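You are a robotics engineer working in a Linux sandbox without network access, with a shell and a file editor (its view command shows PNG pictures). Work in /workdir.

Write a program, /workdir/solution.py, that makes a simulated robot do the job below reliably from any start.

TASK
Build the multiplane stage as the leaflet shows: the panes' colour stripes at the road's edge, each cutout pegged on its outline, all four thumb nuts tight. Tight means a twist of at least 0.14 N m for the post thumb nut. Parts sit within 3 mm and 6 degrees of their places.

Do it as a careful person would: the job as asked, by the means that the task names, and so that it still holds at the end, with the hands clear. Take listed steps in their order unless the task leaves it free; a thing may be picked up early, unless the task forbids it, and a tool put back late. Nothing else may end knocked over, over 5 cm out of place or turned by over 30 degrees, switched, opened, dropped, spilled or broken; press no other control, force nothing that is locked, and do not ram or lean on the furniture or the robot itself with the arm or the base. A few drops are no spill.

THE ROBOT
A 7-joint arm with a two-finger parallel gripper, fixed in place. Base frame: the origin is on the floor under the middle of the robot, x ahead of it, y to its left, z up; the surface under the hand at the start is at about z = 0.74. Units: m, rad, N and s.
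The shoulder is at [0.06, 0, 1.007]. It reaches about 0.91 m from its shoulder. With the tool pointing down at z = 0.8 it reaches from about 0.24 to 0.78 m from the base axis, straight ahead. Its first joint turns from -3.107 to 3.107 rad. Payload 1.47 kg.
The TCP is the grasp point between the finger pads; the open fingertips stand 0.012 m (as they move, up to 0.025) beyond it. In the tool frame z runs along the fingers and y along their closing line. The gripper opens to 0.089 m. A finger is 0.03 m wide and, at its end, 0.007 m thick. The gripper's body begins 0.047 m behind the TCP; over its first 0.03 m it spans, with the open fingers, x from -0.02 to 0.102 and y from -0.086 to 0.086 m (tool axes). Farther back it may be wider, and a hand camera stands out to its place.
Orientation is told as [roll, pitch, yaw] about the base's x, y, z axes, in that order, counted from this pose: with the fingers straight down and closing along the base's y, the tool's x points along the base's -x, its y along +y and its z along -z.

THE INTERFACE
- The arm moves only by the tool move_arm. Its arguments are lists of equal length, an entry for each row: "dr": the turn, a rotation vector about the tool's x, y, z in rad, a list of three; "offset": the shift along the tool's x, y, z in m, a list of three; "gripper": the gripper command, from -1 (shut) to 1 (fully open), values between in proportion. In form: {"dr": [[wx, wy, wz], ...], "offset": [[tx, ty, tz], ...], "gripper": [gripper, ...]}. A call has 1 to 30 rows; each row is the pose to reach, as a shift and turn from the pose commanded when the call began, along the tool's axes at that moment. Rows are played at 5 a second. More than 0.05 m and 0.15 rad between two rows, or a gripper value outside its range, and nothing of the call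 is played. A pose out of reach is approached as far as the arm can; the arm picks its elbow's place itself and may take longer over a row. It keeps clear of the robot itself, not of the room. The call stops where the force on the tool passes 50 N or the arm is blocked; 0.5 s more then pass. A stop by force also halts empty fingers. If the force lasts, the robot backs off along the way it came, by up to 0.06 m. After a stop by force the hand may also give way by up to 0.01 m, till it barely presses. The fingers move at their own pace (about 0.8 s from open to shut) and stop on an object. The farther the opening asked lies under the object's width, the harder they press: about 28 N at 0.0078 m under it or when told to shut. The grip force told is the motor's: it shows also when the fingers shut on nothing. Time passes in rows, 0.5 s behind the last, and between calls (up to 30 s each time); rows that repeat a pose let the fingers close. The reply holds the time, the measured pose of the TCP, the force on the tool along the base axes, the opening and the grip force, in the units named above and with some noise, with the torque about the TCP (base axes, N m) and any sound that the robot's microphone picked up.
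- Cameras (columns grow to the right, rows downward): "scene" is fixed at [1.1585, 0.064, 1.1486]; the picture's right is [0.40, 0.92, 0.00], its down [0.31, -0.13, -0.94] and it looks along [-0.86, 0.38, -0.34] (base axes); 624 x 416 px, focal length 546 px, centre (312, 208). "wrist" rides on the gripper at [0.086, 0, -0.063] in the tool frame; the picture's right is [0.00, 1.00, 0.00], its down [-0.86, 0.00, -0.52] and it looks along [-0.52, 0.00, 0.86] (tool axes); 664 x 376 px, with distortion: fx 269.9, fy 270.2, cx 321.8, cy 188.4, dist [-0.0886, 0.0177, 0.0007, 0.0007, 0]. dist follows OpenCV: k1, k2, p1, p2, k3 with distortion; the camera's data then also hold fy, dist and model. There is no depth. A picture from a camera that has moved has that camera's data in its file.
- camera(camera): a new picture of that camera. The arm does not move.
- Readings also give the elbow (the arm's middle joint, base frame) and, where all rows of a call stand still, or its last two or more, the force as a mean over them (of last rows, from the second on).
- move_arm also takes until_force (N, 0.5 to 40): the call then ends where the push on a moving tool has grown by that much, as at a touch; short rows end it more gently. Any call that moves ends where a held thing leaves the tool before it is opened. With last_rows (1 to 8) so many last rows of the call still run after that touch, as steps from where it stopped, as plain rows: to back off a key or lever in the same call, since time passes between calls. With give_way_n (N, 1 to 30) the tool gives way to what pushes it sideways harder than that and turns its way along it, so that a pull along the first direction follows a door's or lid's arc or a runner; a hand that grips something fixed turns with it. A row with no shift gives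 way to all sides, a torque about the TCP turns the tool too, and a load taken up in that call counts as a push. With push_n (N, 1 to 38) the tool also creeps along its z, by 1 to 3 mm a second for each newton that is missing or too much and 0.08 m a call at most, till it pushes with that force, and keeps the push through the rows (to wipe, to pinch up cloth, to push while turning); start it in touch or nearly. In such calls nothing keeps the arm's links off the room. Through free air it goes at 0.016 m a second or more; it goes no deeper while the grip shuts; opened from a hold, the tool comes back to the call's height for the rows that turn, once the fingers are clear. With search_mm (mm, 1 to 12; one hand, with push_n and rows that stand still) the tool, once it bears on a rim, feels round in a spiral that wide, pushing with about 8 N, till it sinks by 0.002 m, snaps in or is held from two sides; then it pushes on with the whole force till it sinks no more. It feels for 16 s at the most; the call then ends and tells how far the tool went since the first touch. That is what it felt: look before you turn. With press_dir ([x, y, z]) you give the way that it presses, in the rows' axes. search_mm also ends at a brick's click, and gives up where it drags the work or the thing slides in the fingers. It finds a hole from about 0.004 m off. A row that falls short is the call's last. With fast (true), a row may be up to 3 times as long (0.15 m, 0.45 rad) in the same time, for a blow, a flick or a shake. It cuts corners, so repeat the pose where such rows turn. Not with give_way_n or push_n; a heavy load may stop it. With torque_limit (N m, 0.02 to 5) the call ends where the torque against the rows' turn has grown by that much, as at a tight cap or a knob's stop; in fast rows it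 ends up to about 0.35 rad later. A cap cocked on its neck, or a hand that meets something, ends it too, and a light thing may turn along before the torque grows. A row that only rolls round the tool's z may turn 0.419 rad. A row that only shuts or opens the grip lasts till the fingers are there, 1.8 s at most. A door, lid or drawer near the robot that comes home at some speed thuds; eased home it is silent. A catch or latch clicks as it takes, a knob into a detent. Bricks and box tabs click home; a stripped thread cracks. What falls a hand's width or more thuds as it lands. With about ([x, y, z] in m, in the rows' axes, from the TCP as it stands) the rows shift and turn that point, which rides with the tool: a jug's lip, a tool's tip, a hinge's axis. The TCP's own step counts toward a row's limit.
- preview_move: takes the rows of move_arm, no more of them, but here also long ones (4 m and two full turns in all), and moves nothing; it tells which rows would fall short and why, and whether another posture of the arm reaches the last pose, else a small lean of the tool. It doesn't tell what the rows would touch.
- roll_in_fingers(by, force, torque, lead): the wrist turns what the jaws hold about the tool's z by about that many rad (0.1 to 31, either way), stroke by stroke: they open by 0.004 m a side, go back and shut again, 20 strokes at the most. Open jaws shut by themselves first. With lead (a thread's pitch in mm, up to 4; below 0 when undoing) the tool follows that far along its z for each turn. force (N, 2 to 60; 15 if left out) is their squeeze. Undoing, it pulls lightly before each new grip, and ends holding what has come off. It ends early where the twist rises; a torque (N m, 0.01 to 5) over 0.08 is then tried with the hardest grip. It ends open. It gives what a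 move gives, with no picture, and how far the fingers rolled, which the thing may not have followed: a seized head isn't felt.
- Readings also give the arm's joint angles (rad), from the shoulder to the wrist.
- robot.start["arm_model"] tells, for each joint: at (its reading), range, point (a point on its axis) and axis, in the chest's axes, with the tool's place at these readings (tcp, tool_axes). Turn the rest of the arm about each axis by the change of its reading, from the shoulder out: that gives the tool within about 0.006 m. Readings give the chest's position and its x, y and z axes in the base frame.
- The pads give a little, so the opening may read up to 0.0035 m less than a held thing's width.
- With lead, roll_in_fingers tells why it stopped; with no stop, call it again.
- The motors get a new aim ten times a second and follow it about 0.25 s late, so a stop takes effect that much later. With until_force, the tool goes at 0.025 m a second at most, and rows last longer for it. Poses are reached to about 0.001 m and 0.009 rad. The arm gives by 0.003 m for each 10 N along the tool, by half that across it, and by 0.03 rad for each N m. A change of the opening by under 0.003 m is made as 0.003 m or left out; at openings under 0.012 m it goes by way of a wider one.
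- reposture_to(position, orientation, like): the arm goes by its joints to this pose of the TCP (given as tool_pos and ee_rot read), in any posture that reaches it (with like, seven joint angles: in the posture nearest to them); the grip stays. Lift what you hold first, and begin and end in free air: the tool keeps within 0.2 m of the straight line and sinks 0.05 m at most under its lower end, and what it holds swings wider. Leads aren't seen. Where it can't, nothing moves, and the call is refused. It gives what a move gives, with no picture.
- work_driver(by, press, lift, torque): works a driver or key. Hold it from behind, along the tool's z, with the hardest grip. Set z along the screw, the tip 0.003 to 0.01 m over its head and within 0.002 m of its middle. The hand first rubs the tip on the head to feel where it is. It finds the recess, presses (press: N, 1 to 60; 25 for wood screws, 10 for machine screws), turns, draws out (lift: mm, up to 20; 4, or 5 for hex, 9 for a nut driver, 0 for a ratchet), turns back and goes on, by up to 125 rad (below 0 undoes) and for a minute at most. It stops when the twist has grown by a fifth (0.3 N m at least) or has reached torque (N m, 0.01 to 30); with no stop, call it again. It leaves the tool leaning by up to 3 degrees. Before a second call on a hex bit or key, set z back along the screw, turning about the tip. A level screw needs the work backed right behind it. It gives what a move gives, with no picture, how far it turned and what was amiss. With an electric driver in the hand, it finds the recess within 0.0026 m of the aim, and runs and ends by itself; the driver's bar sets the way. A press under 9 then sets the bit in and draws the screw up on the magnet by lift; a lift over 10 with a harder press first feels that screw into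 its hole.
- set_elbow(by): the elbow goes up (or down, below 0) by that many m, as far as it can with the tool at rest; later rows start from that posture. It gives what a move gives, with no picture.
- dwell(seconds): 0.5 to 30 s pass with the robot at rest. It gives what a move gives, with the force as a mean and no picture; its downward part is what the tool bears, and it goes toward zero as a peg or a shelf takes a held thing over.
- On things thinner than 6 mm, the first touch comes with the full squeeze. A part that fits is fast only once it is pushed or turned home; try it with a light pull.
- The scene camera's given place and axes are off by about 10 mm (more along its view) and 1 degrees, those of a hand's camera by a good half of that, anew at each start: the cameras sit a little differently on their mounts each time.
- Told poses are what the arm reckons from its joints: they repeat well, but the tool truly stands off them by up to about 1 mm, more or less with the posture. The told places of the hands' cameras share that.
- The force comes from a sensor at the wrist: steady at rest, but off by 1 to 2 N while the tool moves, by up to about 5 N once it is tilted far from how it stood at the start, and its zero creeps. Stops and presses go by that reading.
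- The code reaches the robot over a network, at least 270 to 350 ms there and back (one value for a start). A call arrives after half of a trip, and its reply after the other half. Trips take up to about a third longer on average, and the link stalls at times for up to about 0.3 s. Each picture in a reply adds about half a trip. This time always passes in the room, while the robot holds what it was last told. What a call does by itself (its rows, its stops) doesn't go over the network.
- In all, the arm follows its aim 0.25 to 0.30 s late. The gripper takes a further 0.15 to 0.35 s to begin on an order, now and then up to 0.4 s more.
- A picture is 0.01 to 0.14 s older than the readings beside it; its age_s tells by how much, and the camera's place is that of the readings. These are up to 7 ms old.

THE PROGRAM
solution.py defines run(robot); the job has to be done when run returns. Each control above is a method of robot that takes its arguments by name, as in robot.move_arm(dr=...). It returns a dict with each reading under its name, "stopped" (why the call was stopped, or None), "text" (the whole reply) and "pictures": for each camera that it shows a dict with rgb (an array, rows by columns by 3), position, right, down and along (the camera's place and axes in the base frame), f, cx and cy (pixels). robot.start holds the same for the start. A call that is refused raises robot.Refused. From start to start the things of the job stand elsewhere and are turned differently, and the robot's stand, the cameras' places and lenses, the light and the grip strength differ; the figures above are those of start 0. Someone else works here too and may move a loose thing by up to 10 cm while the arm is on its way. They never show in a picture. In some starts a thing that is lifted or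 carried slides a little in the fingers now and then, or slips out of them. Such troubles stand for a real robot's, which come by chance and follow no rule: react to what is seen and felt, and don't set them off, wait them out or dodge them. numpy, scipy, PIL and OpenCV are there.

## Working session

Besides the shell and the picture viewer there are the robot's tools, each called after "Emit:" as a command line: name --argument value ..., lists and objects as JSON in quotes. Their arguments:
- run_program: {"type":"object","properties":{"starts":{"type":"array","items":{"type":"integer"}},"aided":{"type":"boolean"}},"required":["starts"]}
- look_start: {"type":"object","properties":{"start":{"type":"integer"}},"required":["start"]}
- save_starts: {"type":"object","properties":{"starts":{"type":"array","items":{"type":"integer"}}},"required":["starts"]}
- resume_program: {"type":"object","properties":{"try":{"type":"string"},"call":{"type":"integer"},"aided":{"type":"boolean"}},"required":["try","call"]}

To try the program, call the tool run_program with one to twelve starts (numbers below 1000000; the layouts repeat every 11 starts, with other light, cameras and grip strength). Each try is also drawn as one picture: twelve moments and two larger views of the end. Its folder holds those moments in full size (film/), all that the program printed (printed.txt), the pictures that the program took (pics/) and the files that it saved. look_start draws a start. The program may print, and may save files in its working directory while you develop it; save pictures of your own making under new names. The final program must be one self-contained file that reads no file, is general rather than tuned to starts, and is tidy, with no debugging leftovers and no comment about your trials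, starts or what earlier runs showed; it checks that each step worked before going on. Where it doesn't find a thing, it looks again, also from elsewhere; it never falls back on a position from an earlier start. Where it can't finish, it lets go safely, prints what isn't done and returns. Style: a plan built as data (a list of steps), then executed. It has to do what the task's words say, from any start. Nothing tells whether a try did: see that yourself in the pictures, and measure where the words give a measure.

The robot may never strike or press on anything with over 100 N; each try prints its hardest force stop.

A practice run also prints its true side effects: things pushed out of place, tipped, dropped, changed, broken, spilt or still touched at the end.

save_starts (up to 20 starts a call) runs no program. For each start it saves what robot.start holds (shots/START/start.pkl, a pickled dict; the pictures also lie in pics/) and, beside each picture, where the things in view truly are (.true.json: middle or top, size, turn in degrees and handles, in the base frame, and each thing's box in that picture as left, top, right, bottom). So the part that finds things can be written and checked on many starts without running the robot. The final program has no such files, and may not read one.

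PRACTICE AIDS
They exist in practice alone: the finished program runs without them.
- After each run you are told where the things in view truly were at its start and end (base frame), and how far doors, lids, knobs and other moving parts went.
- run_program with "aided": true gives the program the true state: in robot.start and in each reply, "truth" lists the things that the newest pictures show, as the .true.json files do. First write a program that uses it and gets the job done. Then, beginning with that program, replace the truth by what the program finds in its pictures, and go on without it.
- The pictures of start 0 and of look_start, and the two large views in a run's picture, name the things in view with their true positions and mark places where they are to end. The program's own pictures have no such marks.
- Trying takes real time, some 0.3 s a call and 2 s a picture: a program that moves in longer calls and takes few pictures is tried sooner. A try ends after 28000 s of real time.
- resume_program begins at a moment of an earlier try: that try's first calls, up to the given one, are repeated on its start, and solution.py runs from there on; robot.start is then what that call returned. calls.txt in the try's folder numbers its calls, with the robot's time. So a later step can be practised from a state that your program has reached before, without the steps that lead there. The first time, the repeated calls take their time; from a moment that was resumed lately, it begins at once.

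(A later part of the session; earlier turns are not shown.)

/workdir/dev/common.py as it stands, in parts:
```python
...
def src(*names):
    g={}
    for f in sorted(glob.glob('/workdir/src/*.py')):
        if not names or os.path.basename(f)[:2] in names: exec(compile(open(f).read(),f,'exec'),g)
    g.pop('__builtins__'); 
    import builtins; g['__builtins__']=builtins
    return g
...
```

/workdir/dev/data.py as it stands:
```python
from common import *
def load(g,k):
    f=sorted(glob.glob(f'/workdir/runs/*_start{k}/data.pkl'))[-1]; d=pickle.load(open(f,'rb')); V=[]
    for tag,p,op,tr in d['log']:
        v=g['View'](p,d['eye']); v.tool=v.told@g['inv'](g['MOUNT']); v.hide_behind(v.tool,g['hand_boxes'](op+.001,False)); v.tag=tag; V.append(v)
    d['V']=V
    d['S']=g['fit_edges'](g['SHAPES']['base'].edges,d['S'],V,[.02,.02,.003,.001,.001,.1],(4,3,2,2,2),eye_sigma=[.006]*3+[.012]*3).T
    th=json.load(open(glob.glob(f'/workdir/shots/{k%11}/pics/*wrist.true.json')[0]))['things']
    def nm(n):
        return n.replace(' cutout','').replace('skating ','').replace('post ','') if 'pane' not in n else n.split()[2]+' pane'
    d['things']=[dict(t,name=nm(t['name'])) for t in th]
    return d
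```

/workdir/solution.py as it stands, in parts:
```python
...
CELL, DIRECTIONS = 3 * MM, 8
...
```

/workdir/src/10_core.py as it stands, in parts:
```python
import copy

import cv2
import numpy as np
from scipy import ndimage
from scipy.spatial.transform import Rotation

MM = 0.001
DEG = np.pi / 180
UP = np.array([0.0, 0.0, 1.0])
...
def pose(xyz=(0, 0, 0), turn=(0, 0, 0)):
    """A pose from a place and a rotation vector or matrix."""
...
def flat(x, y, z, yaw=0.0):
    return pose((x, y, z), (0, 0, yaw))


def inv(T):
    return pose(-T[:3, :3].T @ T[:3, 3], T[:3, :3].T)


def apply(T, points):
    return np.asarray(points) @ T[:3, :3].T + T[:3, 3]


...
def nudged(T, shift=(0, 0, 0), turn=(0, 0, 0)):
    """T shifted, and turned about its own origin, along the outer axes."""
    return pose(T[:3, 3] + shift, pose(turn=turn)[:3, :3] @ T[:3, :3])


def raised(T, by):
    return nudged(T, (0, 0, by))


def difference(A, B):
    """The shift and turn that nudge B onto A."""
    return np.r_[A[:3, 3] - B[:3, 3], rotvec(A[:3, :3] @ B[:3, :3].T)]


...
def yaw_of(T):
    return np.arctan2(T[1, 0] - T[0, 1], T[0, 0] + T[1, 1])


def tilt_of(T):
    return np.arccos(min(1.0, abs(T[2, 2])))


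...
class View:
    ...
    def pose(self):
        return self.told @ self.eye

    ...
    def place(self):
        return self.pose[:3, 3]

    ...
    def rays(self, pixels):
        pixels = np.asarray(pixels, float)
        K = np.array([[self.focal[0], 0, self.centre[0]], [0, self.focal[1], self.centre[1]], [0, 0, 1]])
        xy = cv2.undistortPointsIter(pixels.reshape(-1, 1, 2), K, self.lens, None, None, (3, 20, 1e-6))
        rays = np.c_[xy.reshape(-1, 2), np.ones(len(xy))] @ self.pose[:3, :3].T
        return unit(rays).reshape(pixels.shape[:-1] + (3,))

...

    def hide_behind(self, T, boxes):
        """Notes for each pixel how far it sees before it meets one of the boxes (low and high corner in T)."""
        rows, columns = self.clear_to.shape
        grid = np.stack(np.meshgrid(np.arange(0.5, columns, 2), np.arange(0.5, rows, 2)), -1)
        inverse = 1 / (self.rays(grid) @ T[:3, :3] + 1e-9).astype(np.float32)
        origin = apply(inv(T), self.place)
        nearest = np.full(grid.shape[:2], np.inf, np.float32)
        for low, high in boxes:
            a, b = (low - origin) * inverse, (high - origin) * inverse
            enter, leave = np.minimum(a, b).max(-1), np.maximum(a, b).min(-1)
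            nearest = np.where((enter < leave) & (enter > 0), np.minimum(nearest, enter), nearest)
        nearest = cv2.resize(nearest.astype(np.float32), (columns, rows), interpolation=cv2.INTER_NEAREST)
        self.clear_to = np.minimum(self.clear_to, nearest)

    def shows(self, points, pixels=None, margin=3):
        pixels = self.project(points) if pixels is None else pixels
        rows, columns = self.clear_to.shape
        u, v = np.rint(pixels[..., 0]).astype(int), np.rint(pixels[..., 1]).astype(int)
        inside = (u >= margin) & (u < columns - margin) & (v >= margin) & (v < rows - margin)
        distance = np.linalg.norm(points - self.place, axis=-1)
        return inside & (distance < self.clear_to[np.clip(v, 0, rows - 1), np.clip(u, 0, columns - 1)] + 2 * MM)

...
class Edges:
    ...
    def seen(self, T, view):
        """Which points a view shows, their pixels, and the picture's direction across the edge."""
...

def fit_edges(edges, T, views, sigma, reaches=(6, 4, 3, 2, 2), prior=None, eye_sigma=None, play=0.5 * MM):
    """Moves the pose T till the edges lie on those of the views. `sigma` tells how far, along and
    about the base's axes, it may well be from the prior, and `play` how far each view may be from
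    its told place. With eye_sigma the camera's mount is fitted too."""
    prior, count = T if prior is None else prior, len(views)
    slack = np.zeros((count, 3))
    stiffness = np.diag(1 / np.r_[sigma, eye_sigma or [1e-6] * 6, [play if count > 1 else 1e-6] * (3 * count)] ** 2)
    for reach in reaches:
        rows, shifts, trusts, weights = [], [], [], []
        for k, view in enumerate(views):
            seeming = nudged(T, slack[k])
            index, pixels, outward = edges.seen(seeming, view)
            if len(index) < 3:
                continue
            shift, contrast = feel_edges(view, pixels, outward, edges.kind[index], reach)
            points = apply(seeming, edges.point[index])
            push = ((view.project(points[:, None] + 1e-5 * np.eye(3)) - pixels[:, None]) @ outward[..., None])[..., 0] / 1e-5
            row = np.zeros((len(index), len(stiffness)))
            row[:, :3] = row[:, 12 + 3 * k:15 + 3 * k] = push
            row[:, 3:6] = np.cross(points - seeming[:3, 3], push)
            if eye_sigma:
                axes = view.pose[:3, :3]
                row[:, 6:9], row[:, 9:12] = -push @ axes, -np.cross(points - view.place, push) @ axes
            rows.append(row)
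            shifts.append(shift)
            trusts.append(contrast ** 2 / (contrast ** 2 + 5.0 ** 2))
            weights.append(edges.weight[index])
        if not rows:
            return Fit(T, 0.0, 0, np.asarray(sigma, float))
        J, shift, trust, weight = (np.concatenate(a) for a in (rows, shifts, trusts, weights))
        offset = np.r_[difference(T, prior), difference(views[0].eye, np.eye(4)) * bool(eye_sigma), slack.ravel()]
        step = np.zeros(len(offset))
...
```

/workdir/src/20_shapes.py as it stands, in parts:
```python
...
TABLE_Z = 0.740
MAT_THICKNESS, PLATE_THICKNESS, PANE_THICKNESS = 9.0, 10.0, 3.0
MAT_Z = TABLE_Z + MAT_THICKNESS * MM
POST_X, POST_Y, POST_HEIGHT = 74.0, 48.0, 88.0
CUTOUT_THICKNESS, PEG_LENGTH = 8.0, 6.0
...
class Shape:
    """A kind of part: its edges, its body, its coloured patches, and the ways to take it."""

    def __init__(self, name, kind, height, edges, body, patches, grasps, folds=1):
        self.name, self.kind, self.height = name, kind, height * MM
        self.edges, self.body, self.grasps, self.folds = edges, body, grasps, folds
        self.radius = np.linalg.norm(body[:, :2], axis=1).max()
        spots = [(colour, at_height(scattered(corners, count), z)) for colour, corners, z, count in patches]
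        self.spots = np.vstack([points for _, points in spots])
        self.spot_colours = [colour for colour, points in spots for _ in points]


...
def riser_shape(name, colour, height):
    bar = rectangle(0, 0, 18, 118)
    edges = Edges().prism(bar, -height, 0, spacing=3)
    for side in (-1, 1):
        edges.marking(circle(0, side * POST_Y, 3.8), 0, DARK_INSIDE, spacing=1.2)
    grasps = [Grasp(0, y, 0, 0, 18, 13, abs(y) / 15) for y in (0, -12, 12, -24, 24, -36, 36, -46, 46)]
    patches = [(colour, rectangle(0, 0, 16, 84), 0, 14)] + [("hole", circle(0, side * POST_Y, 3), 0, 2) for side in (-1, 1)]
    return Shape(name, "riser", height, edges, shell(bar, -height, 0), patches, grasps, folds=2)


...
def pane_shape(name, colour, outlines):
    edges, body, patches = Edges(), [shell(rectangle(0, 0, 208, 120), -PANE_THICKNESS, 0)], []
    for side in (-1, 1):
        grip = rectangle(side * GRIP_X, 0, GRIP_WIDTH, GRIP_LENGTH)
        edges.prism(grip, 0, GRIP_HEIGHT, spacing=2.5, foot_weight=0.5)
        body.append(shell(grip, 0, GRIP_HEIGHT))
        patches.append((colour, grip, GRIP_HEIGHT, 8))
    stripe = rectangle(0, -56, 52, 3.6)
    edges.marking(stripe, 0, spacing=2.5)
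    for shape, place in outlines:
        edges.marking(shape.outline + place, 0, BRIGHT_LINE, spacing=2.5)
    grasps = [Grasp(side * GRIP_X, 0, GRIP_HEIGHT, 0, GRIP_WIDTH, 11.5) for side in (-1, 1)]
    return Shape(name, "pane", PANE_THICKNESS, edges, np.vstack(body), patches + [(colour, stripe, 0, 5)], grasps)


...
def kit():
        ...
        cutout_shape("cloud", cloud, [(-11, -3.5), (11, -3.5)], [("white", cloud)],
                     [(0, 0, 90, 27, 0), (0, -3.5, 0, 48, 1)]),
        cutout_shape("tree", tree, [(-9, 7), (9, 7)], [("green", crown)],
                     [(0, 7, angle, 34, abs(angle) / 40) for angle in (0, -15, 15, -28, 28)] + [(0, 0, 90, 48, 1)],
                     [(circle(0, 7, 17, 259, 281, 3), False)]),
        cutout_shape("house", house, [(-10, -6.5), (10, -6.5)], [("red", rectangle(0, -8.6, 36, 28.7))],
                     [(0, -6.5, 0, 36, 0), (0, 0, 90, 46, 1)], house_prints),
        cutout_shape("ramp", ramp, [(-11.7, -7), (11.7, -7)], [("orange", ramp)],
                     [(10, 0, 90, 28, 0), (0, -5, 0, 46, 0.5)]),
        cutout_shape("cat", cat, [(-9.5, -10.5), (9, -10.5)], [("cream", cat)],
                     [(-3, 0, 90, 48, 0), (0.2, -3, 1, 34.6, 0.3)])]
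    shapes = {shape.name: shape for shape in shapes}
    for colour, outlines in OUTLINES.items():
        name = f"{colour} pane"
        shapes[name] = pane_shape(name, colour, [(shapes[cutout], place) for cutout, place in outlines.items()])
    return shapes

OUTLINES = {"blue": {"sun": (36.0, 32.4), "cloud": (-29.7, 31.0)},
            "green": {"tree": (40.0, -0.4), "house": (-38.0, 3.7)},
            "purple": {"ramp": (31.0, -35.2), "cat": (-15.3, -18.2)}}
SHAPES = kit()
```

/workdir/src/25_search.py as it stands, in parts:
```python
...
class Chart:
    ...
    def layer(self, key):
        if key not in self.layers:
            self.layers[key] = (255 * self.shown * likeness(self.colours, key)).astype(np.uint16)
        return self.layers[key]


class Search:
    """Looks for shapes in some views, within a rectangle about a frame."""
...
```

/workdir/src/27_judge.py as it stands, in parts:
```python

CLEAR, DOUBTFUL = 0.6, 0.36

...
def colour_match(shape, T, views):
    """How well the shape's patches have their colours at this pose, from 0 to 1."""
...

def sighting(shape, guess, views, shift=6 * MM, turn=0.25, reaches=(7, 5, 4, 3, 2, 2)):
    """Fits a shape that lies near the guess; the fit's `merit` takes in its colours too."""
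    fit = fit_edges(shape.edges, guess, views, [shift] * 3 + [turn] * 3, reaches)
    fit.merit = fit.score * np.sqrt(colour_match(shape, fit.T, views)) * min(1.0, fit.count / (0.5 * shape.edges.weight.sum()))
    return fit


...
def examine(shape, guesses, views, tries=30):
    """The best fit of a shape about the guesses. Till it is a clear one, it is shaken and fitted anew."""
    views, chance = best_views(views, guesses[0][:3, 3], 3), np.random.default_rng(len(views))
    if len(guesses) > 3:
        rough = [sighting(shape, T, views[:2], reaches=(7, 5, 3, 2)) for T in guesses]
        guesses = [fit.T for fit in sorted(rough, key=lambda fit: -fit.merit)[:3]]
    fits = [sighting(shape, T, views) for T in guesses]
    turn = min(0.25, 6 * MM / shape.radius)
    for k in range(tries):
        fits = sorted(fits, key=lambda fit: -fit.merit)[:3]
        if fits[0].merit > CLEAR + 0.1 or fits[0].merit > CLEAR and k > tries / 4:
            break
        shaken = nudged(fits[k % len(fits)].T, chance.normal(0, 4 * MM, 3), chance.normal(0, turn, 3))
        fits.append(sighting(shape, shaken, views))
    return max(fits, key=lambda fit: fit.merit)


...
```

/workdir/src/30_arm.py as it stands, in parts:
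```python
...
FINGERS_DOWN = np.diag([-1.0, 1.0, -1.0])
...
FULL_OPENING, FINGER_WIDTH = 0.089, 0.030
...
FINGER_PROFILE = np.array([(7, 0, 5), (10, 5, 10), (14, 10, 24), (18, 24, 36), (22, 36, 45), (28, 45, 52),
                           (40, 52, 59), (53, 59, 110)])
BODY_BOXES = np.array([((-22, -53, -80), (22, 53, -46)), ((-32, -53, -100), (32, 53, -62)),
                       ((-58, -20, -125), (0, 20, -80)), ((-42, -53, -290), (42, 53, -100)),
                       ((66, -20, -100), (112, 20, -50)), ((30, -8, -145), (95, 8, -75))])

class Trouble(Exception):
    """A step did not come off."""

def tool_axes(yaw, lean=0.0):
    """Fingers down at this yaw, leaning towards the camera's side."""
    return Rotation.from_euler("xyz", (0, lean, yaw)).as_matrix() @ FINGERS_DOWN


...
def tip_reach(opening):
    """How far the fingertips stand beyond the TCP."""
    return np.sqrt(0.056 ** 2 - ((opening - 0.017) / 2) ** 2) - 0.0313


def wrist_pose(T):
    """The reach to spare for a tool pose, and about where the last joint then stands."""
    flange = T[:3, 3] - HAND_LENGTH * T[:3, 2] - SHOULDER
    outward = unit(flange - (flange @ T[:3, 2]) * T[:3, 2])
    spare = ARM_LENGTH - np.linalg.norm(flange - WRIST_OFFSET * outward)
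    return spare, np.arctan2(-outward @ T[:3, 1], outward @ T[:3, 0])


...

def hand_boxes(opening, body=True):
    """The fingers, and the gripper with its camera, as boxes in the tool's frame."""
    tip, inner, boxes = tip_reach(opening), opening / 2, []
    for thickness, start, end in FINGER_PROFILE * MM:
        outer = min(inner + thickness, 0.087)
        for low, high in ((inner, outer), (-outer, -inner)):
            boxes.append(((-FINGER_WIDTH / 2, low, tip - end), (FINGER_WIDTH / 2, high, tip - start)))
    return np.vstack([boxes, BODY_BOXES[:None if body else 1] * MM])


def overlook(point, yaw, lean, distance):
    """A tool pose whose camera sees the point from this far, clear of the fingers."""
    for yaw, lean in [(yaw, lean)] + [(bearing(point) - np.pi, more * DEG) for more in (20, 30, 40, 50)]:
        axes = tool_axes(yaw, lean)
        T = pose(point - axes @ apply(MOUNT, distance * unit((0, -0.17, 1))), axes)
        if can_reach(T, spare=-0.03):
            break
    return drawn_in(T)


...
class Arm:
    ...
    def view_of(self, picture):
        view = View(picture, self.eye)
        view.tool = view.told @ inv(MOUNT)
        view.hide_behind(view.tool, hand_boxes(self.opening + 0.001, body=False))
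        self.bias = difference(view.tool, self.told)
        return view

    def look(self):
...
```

```bash
cd /workdir; python3 - <<'E'
s=open('src/27_judge.py').read()
s=s.replace("CLEAR, DOUBTFUL = 0.6, 0.36","CLEAR, DOUBTFUL = 0.55, 0.36").replace("CLEAR + 0.1 or","CLEAR + 0.12 or")
s=s.replace('''def sighting(shape, guess, views, shift=6 * MM, turn=0.25, reaches=(7, 5, 4, 3, 2, 2)):
    """Fits a shape that lies near the guess; the fit's `merit` takes in its colours too."""
    fit = fit_edges(shape.edges, guess, views, [shift] * 3 + [turn] * 3, reaches)
    fit.merit = fit.score * np.sqrt(colour_match(shape, fit.T, views)) * min(1.0, fit.count / (0.5 * shape.edges.weight.sum()))
''','''def sighting(shape, guess, views, sigma=(6 * MM,) * 3 + (0.25,) * 3, reaches=(7, 5, 4, 3, 2, 2), **options):
    """Fits a shape that lies near the guess; the fit's `merit` takes in its colours too."""
    fit = fit_edges(shape.edges, guess, views, sigma, reaches, **options)
    in_view = min(1.0, fit.count / (0.25 * shape.edges.weight.sum()))
    fit.merit = fit.score * np.sqrt(colour_match(shape, fit.T, views)) * in_view
''')
open('src/27_judge.py','w').write(s)

s=open('src/10_core.py').read()
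s=s.replace("import copy\n","import copy\nimport itertools\nfrom collections import namedtuple\nfrom functools import cached_property\n")
s=s.replace("from scipy import ndimage\n","from scipy import ndimage\nfrom scipy.spatial import cKDTree\n")
old=s[s.index("    def hide_behind("):s.index("    def shows(")]
new='''    @cached_property
    def ray_grid(self):
        rows, columns = self.clear_to.shape
        return self.rays(np.stack(np.meshgrid(np.arange(0.5, columns, 2), np.arange(0.5, rows, 2)), -1))

    def hidden_by(self, T, boxes):
        """A copy that doesn't see behind the boxes, which are given by their low and high corners in T."""
        inverse = 1 / (self.ray_grid @ T[:3, :3] + 1e-9).astype(np.float32).transpose(2, 0, 1)
        nearest = np.full(inverse.shape[1:], np.inf, np.float32)
        for corners in (boxes - apply(inv(T), self.place)).astype(np.float32):
            a, b = corners[:, :, None, None] * inverse
            enter, leave = np.minimum(a, b).max(0), np.maximum(a, b).min(0)
            nearest = np.where((enter < leave) & (enter > 0), np.minimum(nearest, enter), nearest)
        view = copy.copy(self)
        view.clear_to = np.minimum(self.clear_to, cv2.resize(nearest, self.clear_to.shape[::-1], interpolation=cv2.INTER_NEAREST))
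        return view

'''
s=s.replace(old,new)
s=s.replace('''prior=None, eye_sigma=None, play=0.5 * MM):
    """Moves the pose T till the edges lie on those of the views. `sigma` tells how far, along and
    about the base's axes, it may well be from the prior, and `play` how far each view may be from
    its told place. With eye_sigma the camera's mount is fitted too."""''','''prior=None, axes=np.eye(3), eye_sigma=None):
    """Moves the pose T till the edges lie on those of the views. `sigma` tells how far, along and
    about the axes, it may well be from the prior. Each of several views may be a little off its
    told place. With eye_sigma the camera's mount is fitted too."""''')
s=s.replace("[play if count > 1 else 1e-6] * (3 * count)] ** 2)\n","[0.5 * MM if count > 1 else 1e-6] * (3 * count)] ** 2)\n    stiffness[:6, :6] = np.kron(np.eye(2), axes) @ stiffness[:6, :6] @ np.kron(np.eye(2), axes.T)\n")
s=s.replace("""                axes = view.pose[:3, :3]
                row[:, 6:9], row[:, 9:12] = -push @ axes, -np.cross(points - view.place, push) @ axes
""","""                row[:, 6:12] = -np.c_[push, np.cross(points - view.place, push)] @ np.kron(np.eye(2), view.pose[:3, :3])
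""")
open('src/10_core.py','w').write(s)

s=open('src/30_arm.py').read()
s=s.replace("""        view.hide_behind(view.tool, hand_boxes(self.opening + 0.001, body=False))
        self.bias = difference(view.tool, self.told)
        return view
""","""        self.bias = difference(view.tool, self.told)
        return view.hidden_by(view.tool, np.vstack([finger_boxes(self.opening + MM), BODY_BOXES[:1]]))
""")
old=s[s.index("def hand_boxes("):s.index("def overlook(")]
new='''def finger_boxes(opening):
    """The fingers as boxes in the tool's frame."""
    thickness, start, end = FINGER_PROFILE.T
    tip, inner, half = tip_reach(opening), np.full(len(start), opening / 2), np.full(len(start), FINGER_WIDTH / 2)
    outer = np.minimum(inner + thickness, 0.087)
    return np.vstack([np.stack([np.c_[-half, low, tip - end], np.c_[half, high, tip - start]], 1)
                      for low, high in ((inner, outer), (-outer, -inner))])


def lowest(T, boxes):
    """The height of the lowest corner of boxes that ride with the pose."""
    return T[2, 3] + (boxes * T[2, :3]).min(1).sum(1).min()


'''
s=s.replace(old,new)
s=s.replace("(53, 59, 110)])","(53, 59, 110)]) * MM").replace("((30, -8, -145), (95, 8, -75))])","((30, -8, -145), (95, 8, -75))]) * MM")
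s=s.replace('''def tool_axes(yaw, lean=0.0):
    """Fingers down at this yaw, leaning towards the camera's side."""
    return Rotation.from_euler("xyz", (0, lean, yaw)).as_matrix() @ FINGERS_DOWN
''','''def tool_axes(yaw, lean=0.0, roll=0.0):
    """Fingers down at this yaw, leaning towards the camera's side, and rolled towards one finger."""
    return Rotation.from_euler("yxz", (lean, roll, yaw)).as_matrix() @ FINGERS_DOWN
''')
open('src/30_arm.py','w').write(s)

s=open('src/20_shapes.py').read()
s=s.replace('''    """A kind of part: its edges, its body, its coloured patches, and the ways to take it."""''','''    """A kind of part: its edges, its body, its coloured patches, and the ways to take it. `folds`
    tells at how many yaws it looks the same, and `boxes` hold what can't be seen through."""''')
s=s.replace("        self.radius = np.linalg.norm(body[:, :2], axis=1).max()\n","        self.radius = np.linalg.norm(body[:, :2], axis=1).max()\n        self.bounds = self.boxes = np.array([[body.min(0), body.max(0)]])\n")
s=s.replace('''    return Shape(name, "pane", PANE_THICKNESS, edges, np.vstack(body), patches + [(colour, stripe, 0, 5)], grasps)
''','''    shape = Shape(name, "pane", PANE_THICKNESS, edges, np.vstack(body), patches + [(colour, stripe, 0, 5)], grasps)
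    shape.boxes = np.array([[grip.min(0), grip.max(0)] for grip in body[1:]])
    return shape
''')
s=s.replace("[(10, 0, 90, 28, 0), (0, -5, 0, 46, 0.5)]","[(15, 0, 90, 28, 0), (0, -11, 0, 46, 0.5)]")
s=s.replace("for y in (0, -12, 12, -24, 24, -36, 36, -46, 46)]","for y in (0, -12, 12, -24, 24, -36, 36, -48, 48)]")
open('src/20_shapes.py','w').write(s)
s=open('dev/data.py').read()
s=s.replace("v.hide_behind(v.tool,g['hand_boxes'](op+.001,False)); v.tag=tag; V.append(v)","v=v.hidden_by(v.tool,np.vstack([g['finger_boxes'](op+.001),g['BODY_BOXES'][:1]])); v.tag=tag; V.append(v)")
open('dev/data.py','w').write(s)
E
cat > src/22_plan.py <<'E'


# ---------------------------------------------------------------- the plan (mm)
# Each step names a part and the place of its upper face on the stage, in the leaflet's order.

Step = namedtuple("Step", "part x y z")
PLAN = [
    Step("tall riser", POST_X, 0, 30),
    Step("tall riser", -POST_X, 0, 30),
    Step("blue pane", 0, 0, 33),
    Step("sun", *OUTLINES["blue"]["sun"], 41),
    Step("cloud", *OUTLINES["blue"]["cloud"], 41),
    Step("medium riser", POST_X, 0, 57),
    Step("medium riser", -POST_X, 0, 57),
    Step("green pane", 0, 0, 60),
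    Step("tree", *OUTLINES["green"]["tree"], 68),
    Step("house", *OUTLINES["green"]["house"], 68),
    Step("low riser", POST_X, 0, 78),
    Step("low riser", -POST_X, 0, 78),
    Step("purple pane", 0, 0, 81),
    Step("ramp", *OUTLINES["purple"]["ramp"], 89),
    Step("cat", *OUTLINES["purple"]["cat"], 89),
    Step("thumb nut", -POST_X, -POST_Y, 94),
    Step("thumb nut", POST_X, POST_Y, 94),
    Step("thumb nut", -POST_X, POST_Y, 94),
    Step("thumb nut", POST_X, -POST_Y, 94),
]


def seat_of(step):
    return flat(step.x * MM, step.y * MM, step.z * MM)


def entry_of(step):
    """How far over its seat a part meets the posts or the pane."""
    shape = SHAPES[step.part]
    return PEG_LENGTH * MM if shape.kind == "cutout" else (POST_HEIGHT - step.z) * MM + shape.height
E
cat > src/40_world.py <<'E'


# ---------------------------------------------------------------- what stands where

BLOCK_HEIGHT = 8 * MM
ROOM, LEAST_ROOM = 6 * MM, 1.5 * MM


class Part:
    """A part of the kit. `seat` is its place on the stage once it is built in; `tried` holds the
    grips that failed where it lies now."""

    def __init__(self, shape, T):
        self.shape, self.T, self.seat, self.tried = shape, T, None, []

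    @property
    def points(self):
        return apply(self.T, self.shape.body)


class World:
    """The stage, the parts and the ground, as they were last seen."""

    def __init__(self, stage):
        self.stage, self.parts = stage, []
        self.ground, self.mat = np.zeros((0, 3)), np.zeros((0, 3))

    @property
    def built(self):
        return [part for part in self.parts if part.seat is not None]

    @property
    def loose(self):
        return [part for part in self.parts if part.seat is None]

    def move_stage(self, stage):
        self.stage = stage
        for part in self.built:
            part.T = stage @ part.seat

    def chart_ground(self, search):
        """Maps the table, the mat, and the wooden blocks on which panes and cutouts wait."""
        chart = search.chart(MAT_Z)
        green = ndimage.binary_opening(chart.layer("mat") > 100, iterations=3)
        labels = ndimage.label(green)[0]
        cells = np.argwhere(green & (np.bincount(labels.ravel())[labels] > 800))[:, ::-1]
        if len(cells) < 5000:
            raise Trouble("the mat was not found")
        outline = np.rint(cv2.boxPoints(cv2.minAreaRect(cells.astype(np.float32)))).astype(np.int32)
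        mat = cv2.fillConvexPoly(np.zeros(green.shape, np.uint8), outline, 1) > 0
        xy = chart.points[..., :2]
        solid = [part.points[:, :2] for part in self.parts if part.shape.kind != "pane"]
        covered = cKDTree(np.vstack(solid + [apply(self.stage, SHAPES["base"].body)[:, :2]])).query(xy)[0] < 5 * MM
        wood = search.chart(MAT_Z + BLOCK_HEIGHT).layer("wood") > 80
        blocks = ndimage.binary_opening(wood & ndimage.binary_erosion(mat, iterations=4) & ~covered, np.ones((2, 2)))
        self.ground = np.dstack([xy, np.where(mat, MAT_Z, TABLE_Z) + blocks * BLOCK_HEIGHT]).reshape(-1, 3)
        self.mat = self.ground[ndimage.binary_erosion(mat, iterations=2).ravel()]

    def leaflet(self):
        """Points on the nearest plane in which the leaflet may lean behind the stage."""
        x, z = np.meshgrid(np.arange(-0.36, 0.3, 0.01), np.arange(-0.02, 0.28, 0.008))
        return apply(self.stage, np.c_[x.ravel(), 0.115 + 0.53 * z.ravel(), z.ravel()])

    def obstacles(self, near, without=None):
        """Points on all that stands about a place."""
        points = [self.ground[np.abs(self.ground[:, :2] - near[:2]).max(1) < 0.14], self.leaflet(),
                  apply(self.stage, SHAPES["base"].body)] + [part.points for part in self.parts if part is not without]
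        points = np.vstack(points)
        return points[np.linalg.norm(points[:, :2] - near[:2], axis=1) < 0.3]


def gap_to(T, boxes, points):
    """How near boxes that ride with the pose come to the points, up to ROOM."""
    local = apply(inv(T), points)
    local = local[((local > boxes[:, 0].min(0) - ROOM) & (local < boxes[:, 1].max(0) + ROOM)).all(1), None]
    outside = np.maximum(boxes[:, 0] - local, local - boxes[:, 1])
    return np.linalg.norm(np.maximum(outside, 0), axis=2).min(initial=ROOM)


def hand_gap(poses, opening, points):
    """How near the hand comes to the points at any of the poses. What stays under it doesn't count."""
    fingers, gap = finger_boxes(opening), ROOM
    for T in poses:
        beside = points[points[:, 2] > lowest(T, fingers) - 1.2 * MM]
        gap = min(gap, gap_to(T, fingers, beside), gap_to(T, BODY_BOXES, beside))
        if gap < LEAST_ROOM:
            break
    return gap


def crowding(gap):
    """What a gap adds to the cost of a way of doing something."""
    return np.inf if gap < LEAST_ROOM else 4 * (1 - gap / ROOM) ** 2 + (1 - gap / ROOM)
E
cat > src/50_grips.py <<'E'


# ---------------------------------------------------------------- choosing grips

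RELEASE_GAP = 7 * MM
STANDOFF = 0.04


class Grip:
    """A way to take a part: `on` is the tool's pose in the part's frame, and `opening` that of the
    fingers on their way in. Skewed fingers turn the part into line as they shut."""

    def __init__(self, grasp, flip, lean, depth, gap, shift=0.0, skew=0.0, roll=0.0):
        self.width, self.way = grasp.width, (grasp, flip, lean, depth, gap, shift, skew, roll)
        self.opening = grasp.width / np.cos(skew) + 0.034 * abs(np.tan(skew)) + depth * abs(np.sin(roll)) + gap
        from_corner = min(FINGER_WIDTH / 2, 0.3 * depth / max(abs(np.sin(lean)), 1e-6))
        contact = np.array([np.sign(lean) * (from_corner - FINGER_WIDTH / 2) + shift, 0, tip_reach(grasp.width)])
        sunk = depth - (from_corner + np.sign(lean) * shift) * abs(np.sin(lean)) - (grasp.width / 2 + 7 * MM) * abs(np.sin(roll))
        yaw = grasp.angle + (flip - 0.5) * np.pi
        self.on, self.aligned, self.squared = (
            pose(grasp.point - sunk * UP - axes @ contact, axes)
            for axes in (tool_axes(yaw + skew, lean, roll), tool_axes(yaw, lean, roll), tool_axes(yaw, lean)))
        self.lift = None


def ways_to_grip(shape, fetching):
    """The grips for a shape as (cost, arguments), the cheapest first. A part that is only fetched
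    to a better place may be taken more steeply and askew."""
    steepest = 60 if fetching else {"riser": 30, "pane": 20, "cutout": 40, "nut": 0}[shape.kind]
    leans = [lean for lean in (0, 10, 20, 30, 40, 47, 54, 60) if lean <= steepest]
    depths, shifts, skews, rolls = {1.0: 0, 0.72: 1.5}, [0], [0], [0]
    if shape.kind == "nut" and fetching:
        shifts = [0, 8, -8]
    if shape.kind == "pane" and fetching:
        depths, skews = {1.0: 0}, [0, 10, -10, 20, -20]
    if shape.kind == "riser" and fetching:
        depths, skews, rolls = {1.2: 0, 1.0: 0.5}, [0, 15, -15, 30, -30, 45, -45], [0, 10, -10, 20, -20]
    ways = []
    for grasp, flip, lean, depth, gap, shift, skew, roll in itertools.product(
            shape.grasps, (0, 1), leans + [-lean for lean in leans[1:5]], depths, (12, 7), shifts, skews, rolls):
        cost = (grasp.cost / (3 if fetching else 1) + abs(lean) / 12 + (lean / 40) ** 2 + (lean < 0) * 0.2 + depths[depth]
                + (gap < 12) * 0.1 + abs(shift) / 8 + abs(skew) * shape.radius / 0.9 + abs(roll) / 4)
        ways.append((cost, (grasp, flip, lean * DEG, grasp.depth * depth, gap * MM, shift * MM, skew * DEG, roll * DEG)))
    return sorted(ways, key=lambda way: way[0])


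def strain(T):
    """What it costs to hold the tool at a pose near the end of the arm's range."""
    spare, twist = wrist_pose(T)
    if spare < 3 * MM or abs(twist) > 2.55:
        return np.inf
    return max(0, 1 - spare / 0.015) + max(0, abs(twist) - 2.0) + 0.05 * abs(twist)


def backed_off(T, by):
    return T @ flat(0, 0, -by)


def taking_cost(part, T, grip, others):
    """What it costs to take a part that lies at T; also settles the way of the lift."""
    tool = T @ grip.on
    cost = strain(tool) + max(0, tilt_of(tool) - 0.8)
    if cost == np.inf or tool[2, 2] > -0.4:
        return np.inf
    way_in = [backed_off(tool, by) for by in (0, 0.01, 0.025, STANDOFF)]
    cost += crowding(hand_gap(way_in, grip.opening, np.vstack([others, apply(T, part.shape.body)])))
    if cost == np.inf:
        return cost
    overhead, gaps = others[others[:, 2] > apply(T, part.shape.body)[:, 2].max() + 8 * MM], []
    for direction in (UP, -tool[:3, 2]):
        shifts = [6 * MM * UP + by * direction for by in (0, 0.015, 0.03, 0.05, 0.08)]
        gap = min(hand_gap([tool] + [nudged(tool, shift) for shift in shifts], grip.width, others),
                  *(gap_to(nudged(T, shift), part.shape.bounds, overhead) for shift in shifts))
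        gaps.append((crowding(gap), len(gaps), direction))
    extra, _, grip.lift = min(gaps)
    return cost + extra


def placing_cost(tool, width, entry, others):
    """What it costs to lower the tool to a pose from over the entry height, and to open it there."""
    cost = strain(tool) + strain(raised(tool, entry + 5 * MM))
    if cost == np.inf:
        return cost
    way_down = [raised(tool, by) for by in (0, 0.008, 0.02, 0.035, 0.055)]
    return cost + crowding(min(hand_gap(way_down, width + RELEASE_GAP, others), hand_gap([tool], width, others)))


def goals_for(shape, seat):
    """The poses at which a part fills a seat."""
    folds = shape.folds or 24
    return [seat @ flat(0, 0, 0, 2 * np.pi * k / folds) for k in range(folds)]


def best_goal(world, part, hold, width, step, others=None):
    """The cheapest (cost, seat) at which a part can be put in for a step; `hold` is its pose in the tool."""
    seats = goals_for(part.shape, seat_of(step))
    others = world.obstacles((world.stage @ seats[0])[:3, 3], part) if others is None else others
    tools = sorted(((world.stage @ seat @ inv(hold), k) for k, seat in enumerate(seats)), key=lambda tool: strain(tool[0]))
    cost, k = min((placing_cost(tool, width, entry_of(step), others), k) for tool, k in tools[:3])
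    return cost, seats[k]


def choose_grip(world, part, step=None, T=None, limit=np.inf):
    """The cheapest (cost, grip) that takes a part from T to its seat for the step; without a step,
    one that only fetches it."""
    T = part.T if T is None else T
    about_part, best = world.obstacles(T[:3, 3], part), (limit, None)
    about_seat = step and world.obstacles((world.stage @ seat_of(step))[:3, 3], part)
    for cost, way in ways_to_grip(part.shape, step is None):
        if cost >= best[0]:
            break
        grip = Grip(*way)
        cost += 3 * sum(tried[:2] == way[:2] for tried in part.tried) + 2 * sum(tried[0] is way[0] for tried in part.tried)
        cost += taking_cost(part, T, grip, about_part)
        if step and cost < best[0]:
            cost += best_goal(world, part, inv(grip.on), grip.width, step, about_seat)[0]
        if cost < best[0]:
            best = cost, grip
    return best


def resting_places(world, part):
    """Poses at which a part could be set down for a new grip: a pane on the tips of the posts,
    beside its holes, and other parts on the open mat."""
    shape = part.shape
    if shape.kind == "pane":
        return [world.stage @ flat(x, 0, POST_HEIGHT * MM + shape.height, yaw) for yaw in (0, np.pi) for x in (-0.012, 0.012)]
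    things = np.vstack([world.ground[world.ground[:, 2] > MAT_Z + MM], apply(world.stage, SHAPES["base"].body)]
                       + [other.points for other in world.parts if other is not part])
    things, mat, places = cKDTree(things[:, :2]), cKDTree(world.mat[:, :2]), []
    middles = world.mat[::23]
    room = things.query(middles[:, :2])[0]
    for middle in middles[room > min(shape.radius, 0.012) + 8 * MM]:
        for turn in np.arange(0, 360, 45) * DEG:
            T = flat(*middle[:2], MAT_Z + shape.height, yaw_of(world.stage) + turn)
            footprint = apply(T, shape.body[::7])[:, :2]
            room = things.query(footprint)[0].min()
            if room > 8 * MM and mat.query(footprint)[0].max() < CELL:
                distance = np.linalg.norm(middle[:2] - world.stage[:2, 3]) + np.linalg.norm(middle[:2] - part.T[:2, 3])
                places.append((distance - 6 * min(room, 0.035), T))
    return [T for _, T in sorted(places, key=lambda place: place[0])]


def choose_rest(world, part, hold, width, step):
    """Where to set down a part that is held at `hold`, so that it can then be taken to its seat."""
    usable = []
    for T in resting_places(world, part):
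        tool = T @ inv(hold)
        if strain(tool) < 1 and placing_cost(tool, width, 0, world.obstacles(T[:3, 3], part)) < 2.5:
            if choose_grip(world, part, step, T, limit=5 + len(usable) / 3)[1]:
                return T
            usable.append(T)
            if len(usable) > 40:
                break
    return usable[0] if usable else None
E
cd dev; cat > t_plan.py <<'E'
from data import *
import time
g=src(); globals().update(g)
def desc(gr): w=gr.way; return 'g%d,%d/%d f%d l%d d%.0f gap%d sh%d sk%d ro%d%s'%(w[0].point[0]*1000,w[0].point[1]*1000,w[0].angle/DEG,w[1],round(w[2]/DEG),w[3]*1000,w[4]*1000,w[5]*1000,round(w[6]/DEG),round(w[7]/DEG),'' if gr.lift is UP else ' axial')
for k in map(int,sys.argv[1:]):
    d=load(g,k); res,mat=pickle.load(open(f'/workdir/tmp/sur{k}.pkl','rb')); V=[v for v in d['V'] if v.tag=='survey']
    for v in V: v.image*=np.float32(334/mat.sum())
    w=World(d['S']); w.parts=[Part(SHAPES[n],T) for n,Ts in res.items() for T in Ts]
    se=Search(V,d['S']@flat(.04,-.07,0),(1.15,.6)); w.chart_ground(se)
    cv2.imwrite(f'/workdir/tmp/g{k}.png',((w.ground[:,2].reshape(200,-1)-.74)*14000)[::-1])
    t0=time.time(); out=[]
    for step in PLAN:
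        ps=[p for p in w.loose if p.shape.name==step.part]; t=time.time()
        (c,gr),p=min(((choose_grip(w,p,step,limit=9),p) for p in ps),key=lambda x:x[0][0]); s=''
        if gr is None:
            (c,gr),p=min(((choose_grip(w,p),p) for p in ps),key=lambda x:x[0][0])
            if gr is None: out.append(step.part+' IMPOSSIBLE'); p.seat=seat_of(step); w.move_stage(w.stage); continue
            T=choose_rest(w,p,inv(gr.aligned),gr.width,step); s='FETCH %.1f %s -> %s; '%(c,desc(gr),None if T is None else (apply(inv(w.stage),T[:3,3])[:2]*1000).round())
            if T is not None: p.T=T
            c,gr=choose_grip(w,p,step)
        if s or c>3 or time.time()-t>2: out.append('%s: %s%.1f %s [%.0fs]'%(step.part,s,c,gr and desc(gr),time.time()-t))
        p.seat=seat_of(step); w.move_stage(w.stage)
    print('L',k%11,'%.0fs'%(time.time()-t0)); print('\n'.join('   '+o for o in out),flush=True)
E
(OMP_NUM_THREADS=1 timeout 500 python3 t_plan.py 22 23 24  > ../tmp/o1 2>&1 &  OMP_NUM_THREADS=1 timeout 500 python3 t_plan.py 26 27 28 > ../tmp/o2 2>&1; wait); cat ../tmp/o1 ../tmp/o2
```

```text
[ WARN:0@3.035] global loadsave.cpp:1063 imwrite_ Unsupported depth image for selected encoder is fallbacked to CV_8U.
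L 0 48s
   low riser: 3.3 g0,-36/0 f0 l0 d13 gap12 sh0 sk0 ro0 [1s]
   low riser: 5.5 g0,36/0 f1 l30 d13 gap12 sh0 sk0 ro0 [0s]
   thumb nut: FETCH 2.3 g0,0/90 f1 l-10 d10 gap12 sh0 sk0 ro0 axial -> [153.  49.]; 0.1 g0,0/90 f1 l0 d10 gap12 sh0 sk0 ro0 [10s]
   thumb nut: FETCH 2.6 g0,0/135 f0 l-20 d10 gap12 sh0 sk0 ro0 axial -> [ -78. -110.]; 2.2 g0,0/105 f0 l0 d7 gap12 sh0 sk0 ro0 [8s]
   thumb nut: FETCH 3.0 g0,0/90 f1 l-10 d10 gap12 sh-8 sk0 ro0 axial -> [144.  -2.]; 1.6 g0,0/90 f1 l0 d7 gap12 sh0 sk0 ro0 [6s]
   thumb nut: FETCH 3.2 g0,0/90 f0 l-20 d10 gap12 sh-8 sk0 ro0 axial -> [-144.   22.]; inf None [22s]
L 1 53s
   tall riser: FETCH 2.2 g0,0/0 f1 l10 d16 gap12 sh0 sk15 ro0 -> [ 280. -152.]; 0.1 g0,0/0 f0 l0 d13 gap12 sh0 sk0 ro0 [0s]
   cloud: 3.9 g0,0/90 f1 l30 d6 gap12 sh0 sk0 ro0 [0s]
   medium riser: FETCH 5.7 g0,-48/0 f0 l30 d16 gap12 sh0 sk-15 ro0 -> [241. -11.]; 2.4 g0,0/0 f0 l10 d9 gap12 sh0 sk0 ro0 [1s]
   house: 4.2 g0,0/90 f1 l0 d4 gap7 sh0 sk0 ro0 [0s]
   low riser: 3.3 g0,-36/0 f0 l0 d13 gap12 sh0 sk0 ro0 [2s]
   low riser: 3.2 g0,36/0 f0 l0 d13 gap12 sh0 sk0 ro0 [1s]
   ramp: 3.1 g0,-11/0 f0 l20 d6 gap12 sh0 sk0 ro0 [0s]
   thumb nut: FETCH 2.2 g0,0/90 f1 l-10 d10 gap12 sh-8 sk0 ro0 axial -> [148. -41.]; inf None [33s]
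   thumb nut: FETCH 3.2 g0,0/90 f0 l-20 d10 gap12 sh-8 sk0 ro0 axial -> [-140.   13.]; 2.5 g0,0/90 f0 l0 d7 gap12 sh0 sk0 ro0 [8s]
   thumb nut IMPOSSIBLE
L 2 56s
   tall riser: 8.3 g0,-48/0 f0 l30 d13 gap7 sh0 sk0 ro0 [0s]
   blue pane: FETCH 3.8 g97,0/0 f1 l30 d12 gap12 sh0 sk0 ro0 -> [-12.  -0.]; 0.9 g-97,0/0 f0 l0 d12 gap12 sh0 sk0 ro0 [0s]
   sun: 3.4 g0,0/150 f1 l30 d6 gap12 sh0 sk0 ro0 [1s]
   cloud: 4.9 g0,0/90 f1 l30 d6 gap7 sh0 sk0 ro0 [0s]
   medium riser: 3.8 g0,0/0 f0 l20 d9 gap12 sh0 sk0 ro0 [0s]
   low riser: 3.3 g0,-36/0 f0 l0 d13 gap12 sh0 sk0 ro0 [1s]
   low riser: FETCH 6.4 g0,48/0 f1 l47 d16 gap12 sh0 sk0 ro0 -> [ 313. -131.]; 4.3 g0,48/0 f1 l10 d13 gap12 sh0 sk0 ro0 [2s]
   purple pane IMPOSSIBLE
   thumb nut: 4.4 g0,0/90 f0 l0 d7 gap12 sh0 sk0 ro0 [1s]
   thumb nut: FETCH 2.5 g0,0/45 f1 l-10 d10 gap12 sh-8 sk0 ro0 axial -> [145. -71.]; inf None [35s]
   thumb nut: FETCH 3.2 g0,0/90 f0 l-20 d10 gap12 sh8 sk0 ro0 -> [-143.   22.]; 1.6 g0,0/90 f0 l0 d7 gap12 sh0 sk0 ro0 [7s]
   thumb nut IMPOSSIBLE
[ WARN:0@3.178] global loadsave.cpp:1063 imwrite_ Unsupported depth image for selected encoder is fallbacked to CV_8U.
L 4 56s
   cloud IMPOSSIBLE
   low riser: 3.2 g0,-36/0 f0 l0 d13 gap12 sh0 sk0 ro0 [1s]
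   low riser: 3.2 g0,-36/0 f1 l0 d13 gap12 sh0 sk0 ro0 [0s]
   thumb nut: FETCH 1.9 g0,0/75 f0 l-10 d10 gap12 sh0 sk0 ro0 -> [-144.   61.]; 0.1 g0,0/75 f0 l0 d10 gap12 sh0 sk0 ro0 [9s]
   thumb nut: FETCH 2.2 g0,0/90 f1 l-10 d10 gap12 sh-8 sk0 ro0 axial -> [147. -41.]; 0.1 g0,0/90 f1 l0 d10 gap12 sh0 sk0 ro0 [8s]
   thumb nut: FETCH 2.9 g0,0/90 f0 l-10 d10 gap12 sh-8 sk0 ro0 axial -> [-150.  -50.]; 0.1 g0,0/90 f0 l0 d10 gap12 sh0 sk0 ro0 [6s]
   thumb nut: FETCH 3.7 g0,0/90 f1 l-10 d7 gap12 sh-8 sk0 ro0 axial -> [144.   7.]; inf None [30s]
L 5 74s
   tall riser: 3.9 g0,0/0 f0 l0 d9 gap7 sh0 sk0 ro0 [0s]
   green pane: 3.1 g97,0/0 f1 l0 d8 gap12 sh0 sk0 ro0 [0s]
   low riser: 3.3 g0,-36/0 f0 l0 d13 gap12 sh0 sk0 ro0 [2s]
   low riser: FETCH 10.5 g0,0/0 f1 l40 d16 gap12 sh0 sk45 ro-10 -> [247. -68.]; 3.3 g0,48/0 f1 l0 d13 gap12 sh0 sk0 ro0 [5s]
   ramp: 3.1 g0,-11/0 f0 l20 d6 gap12 sh0 sk0 ro0 [0s]
   thumb nut: FETCH 3.2 g0,0/90 f0 l-20 d10 gap12 sh-8 sk0 ro0 axial -> [-143.   22.]; 1.6 g0,0/90 f0 l0 d7 gap12 sh0 sk0 ro0 [23s]
   thumb nut: FETCH 3.6 g0,0/90 f1 l-10 d7 gap12 sh-8 sk0 ro0 -> [145.  -2.]; 1.6 g0,0/90 f1 l0 d7 gap12 sh0 sk0 ro0 [20s]
   thumb nut: FETCH 7.4 g0,0/90 f0 l-20 d10 gap12 sh-8 sk0 ro0 axial -> [-146.  -41.]; 0.2 g0,0/90 f0 l0 d10 gap12 sh0 sk0 ro0 [17s]
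   thumb nut IMPOSSIBLE
L 6 57s
   blue pane: FETCH 5.3 g97,0/0 f1 l20 d12 gap12 sh0 sk-20 ro0 -> [-12.  -0.]; 0.7 g-97,0/0 f0 l0 d12 gap12 sh0 sk0 ro0 [0s]
   cloud: 4.2 g0,0/90 f0 l30 d6 gap12 sh0 sk0 ro0 [0s]
   green pane: 3.1 g97,0/0 f1 l0 d8 gap12 sh0 sk0 ro0 [0s]
   low riser: 3.3 g0,-36/0 f0 l0 d13 gap12 sh0 sk0 ro0 [2s]
   low riser: FETCH 5.9 g0,12/0 f1 l0 d16 gap12 sh0 sk0 ro-20 -> [202. -77.]; 3.2 g0,-36/0 f1 l0 d13 gap12 sh0 sk0 ro0 [3s]
   thumb nut: FETCH 3.2 g0,0/90 f1 l-20 d10 gap12 sh-8 sk0 ro0 axial -> [148. -41.]; 0.5 g0,0/90 f1 l0 d10 gap12 sh0 sk0 ro0 [12s]
   thumb nut: FETCH 3.4 g0,0/90 f1 l-10 d10 gap12 sh-8 sk0 ro0 axial -> [145.   7.]; 1.8 g0,0/90 f1 l0 d7 gap12 sh0 sk0 ro0 [10s]
   thumb nut: FETCH 7.6 g0,0/105 f1 l40 d10 gap12 sh8 sk0 ro0 axial -> [-143.   61.]; inf None [26s]
```

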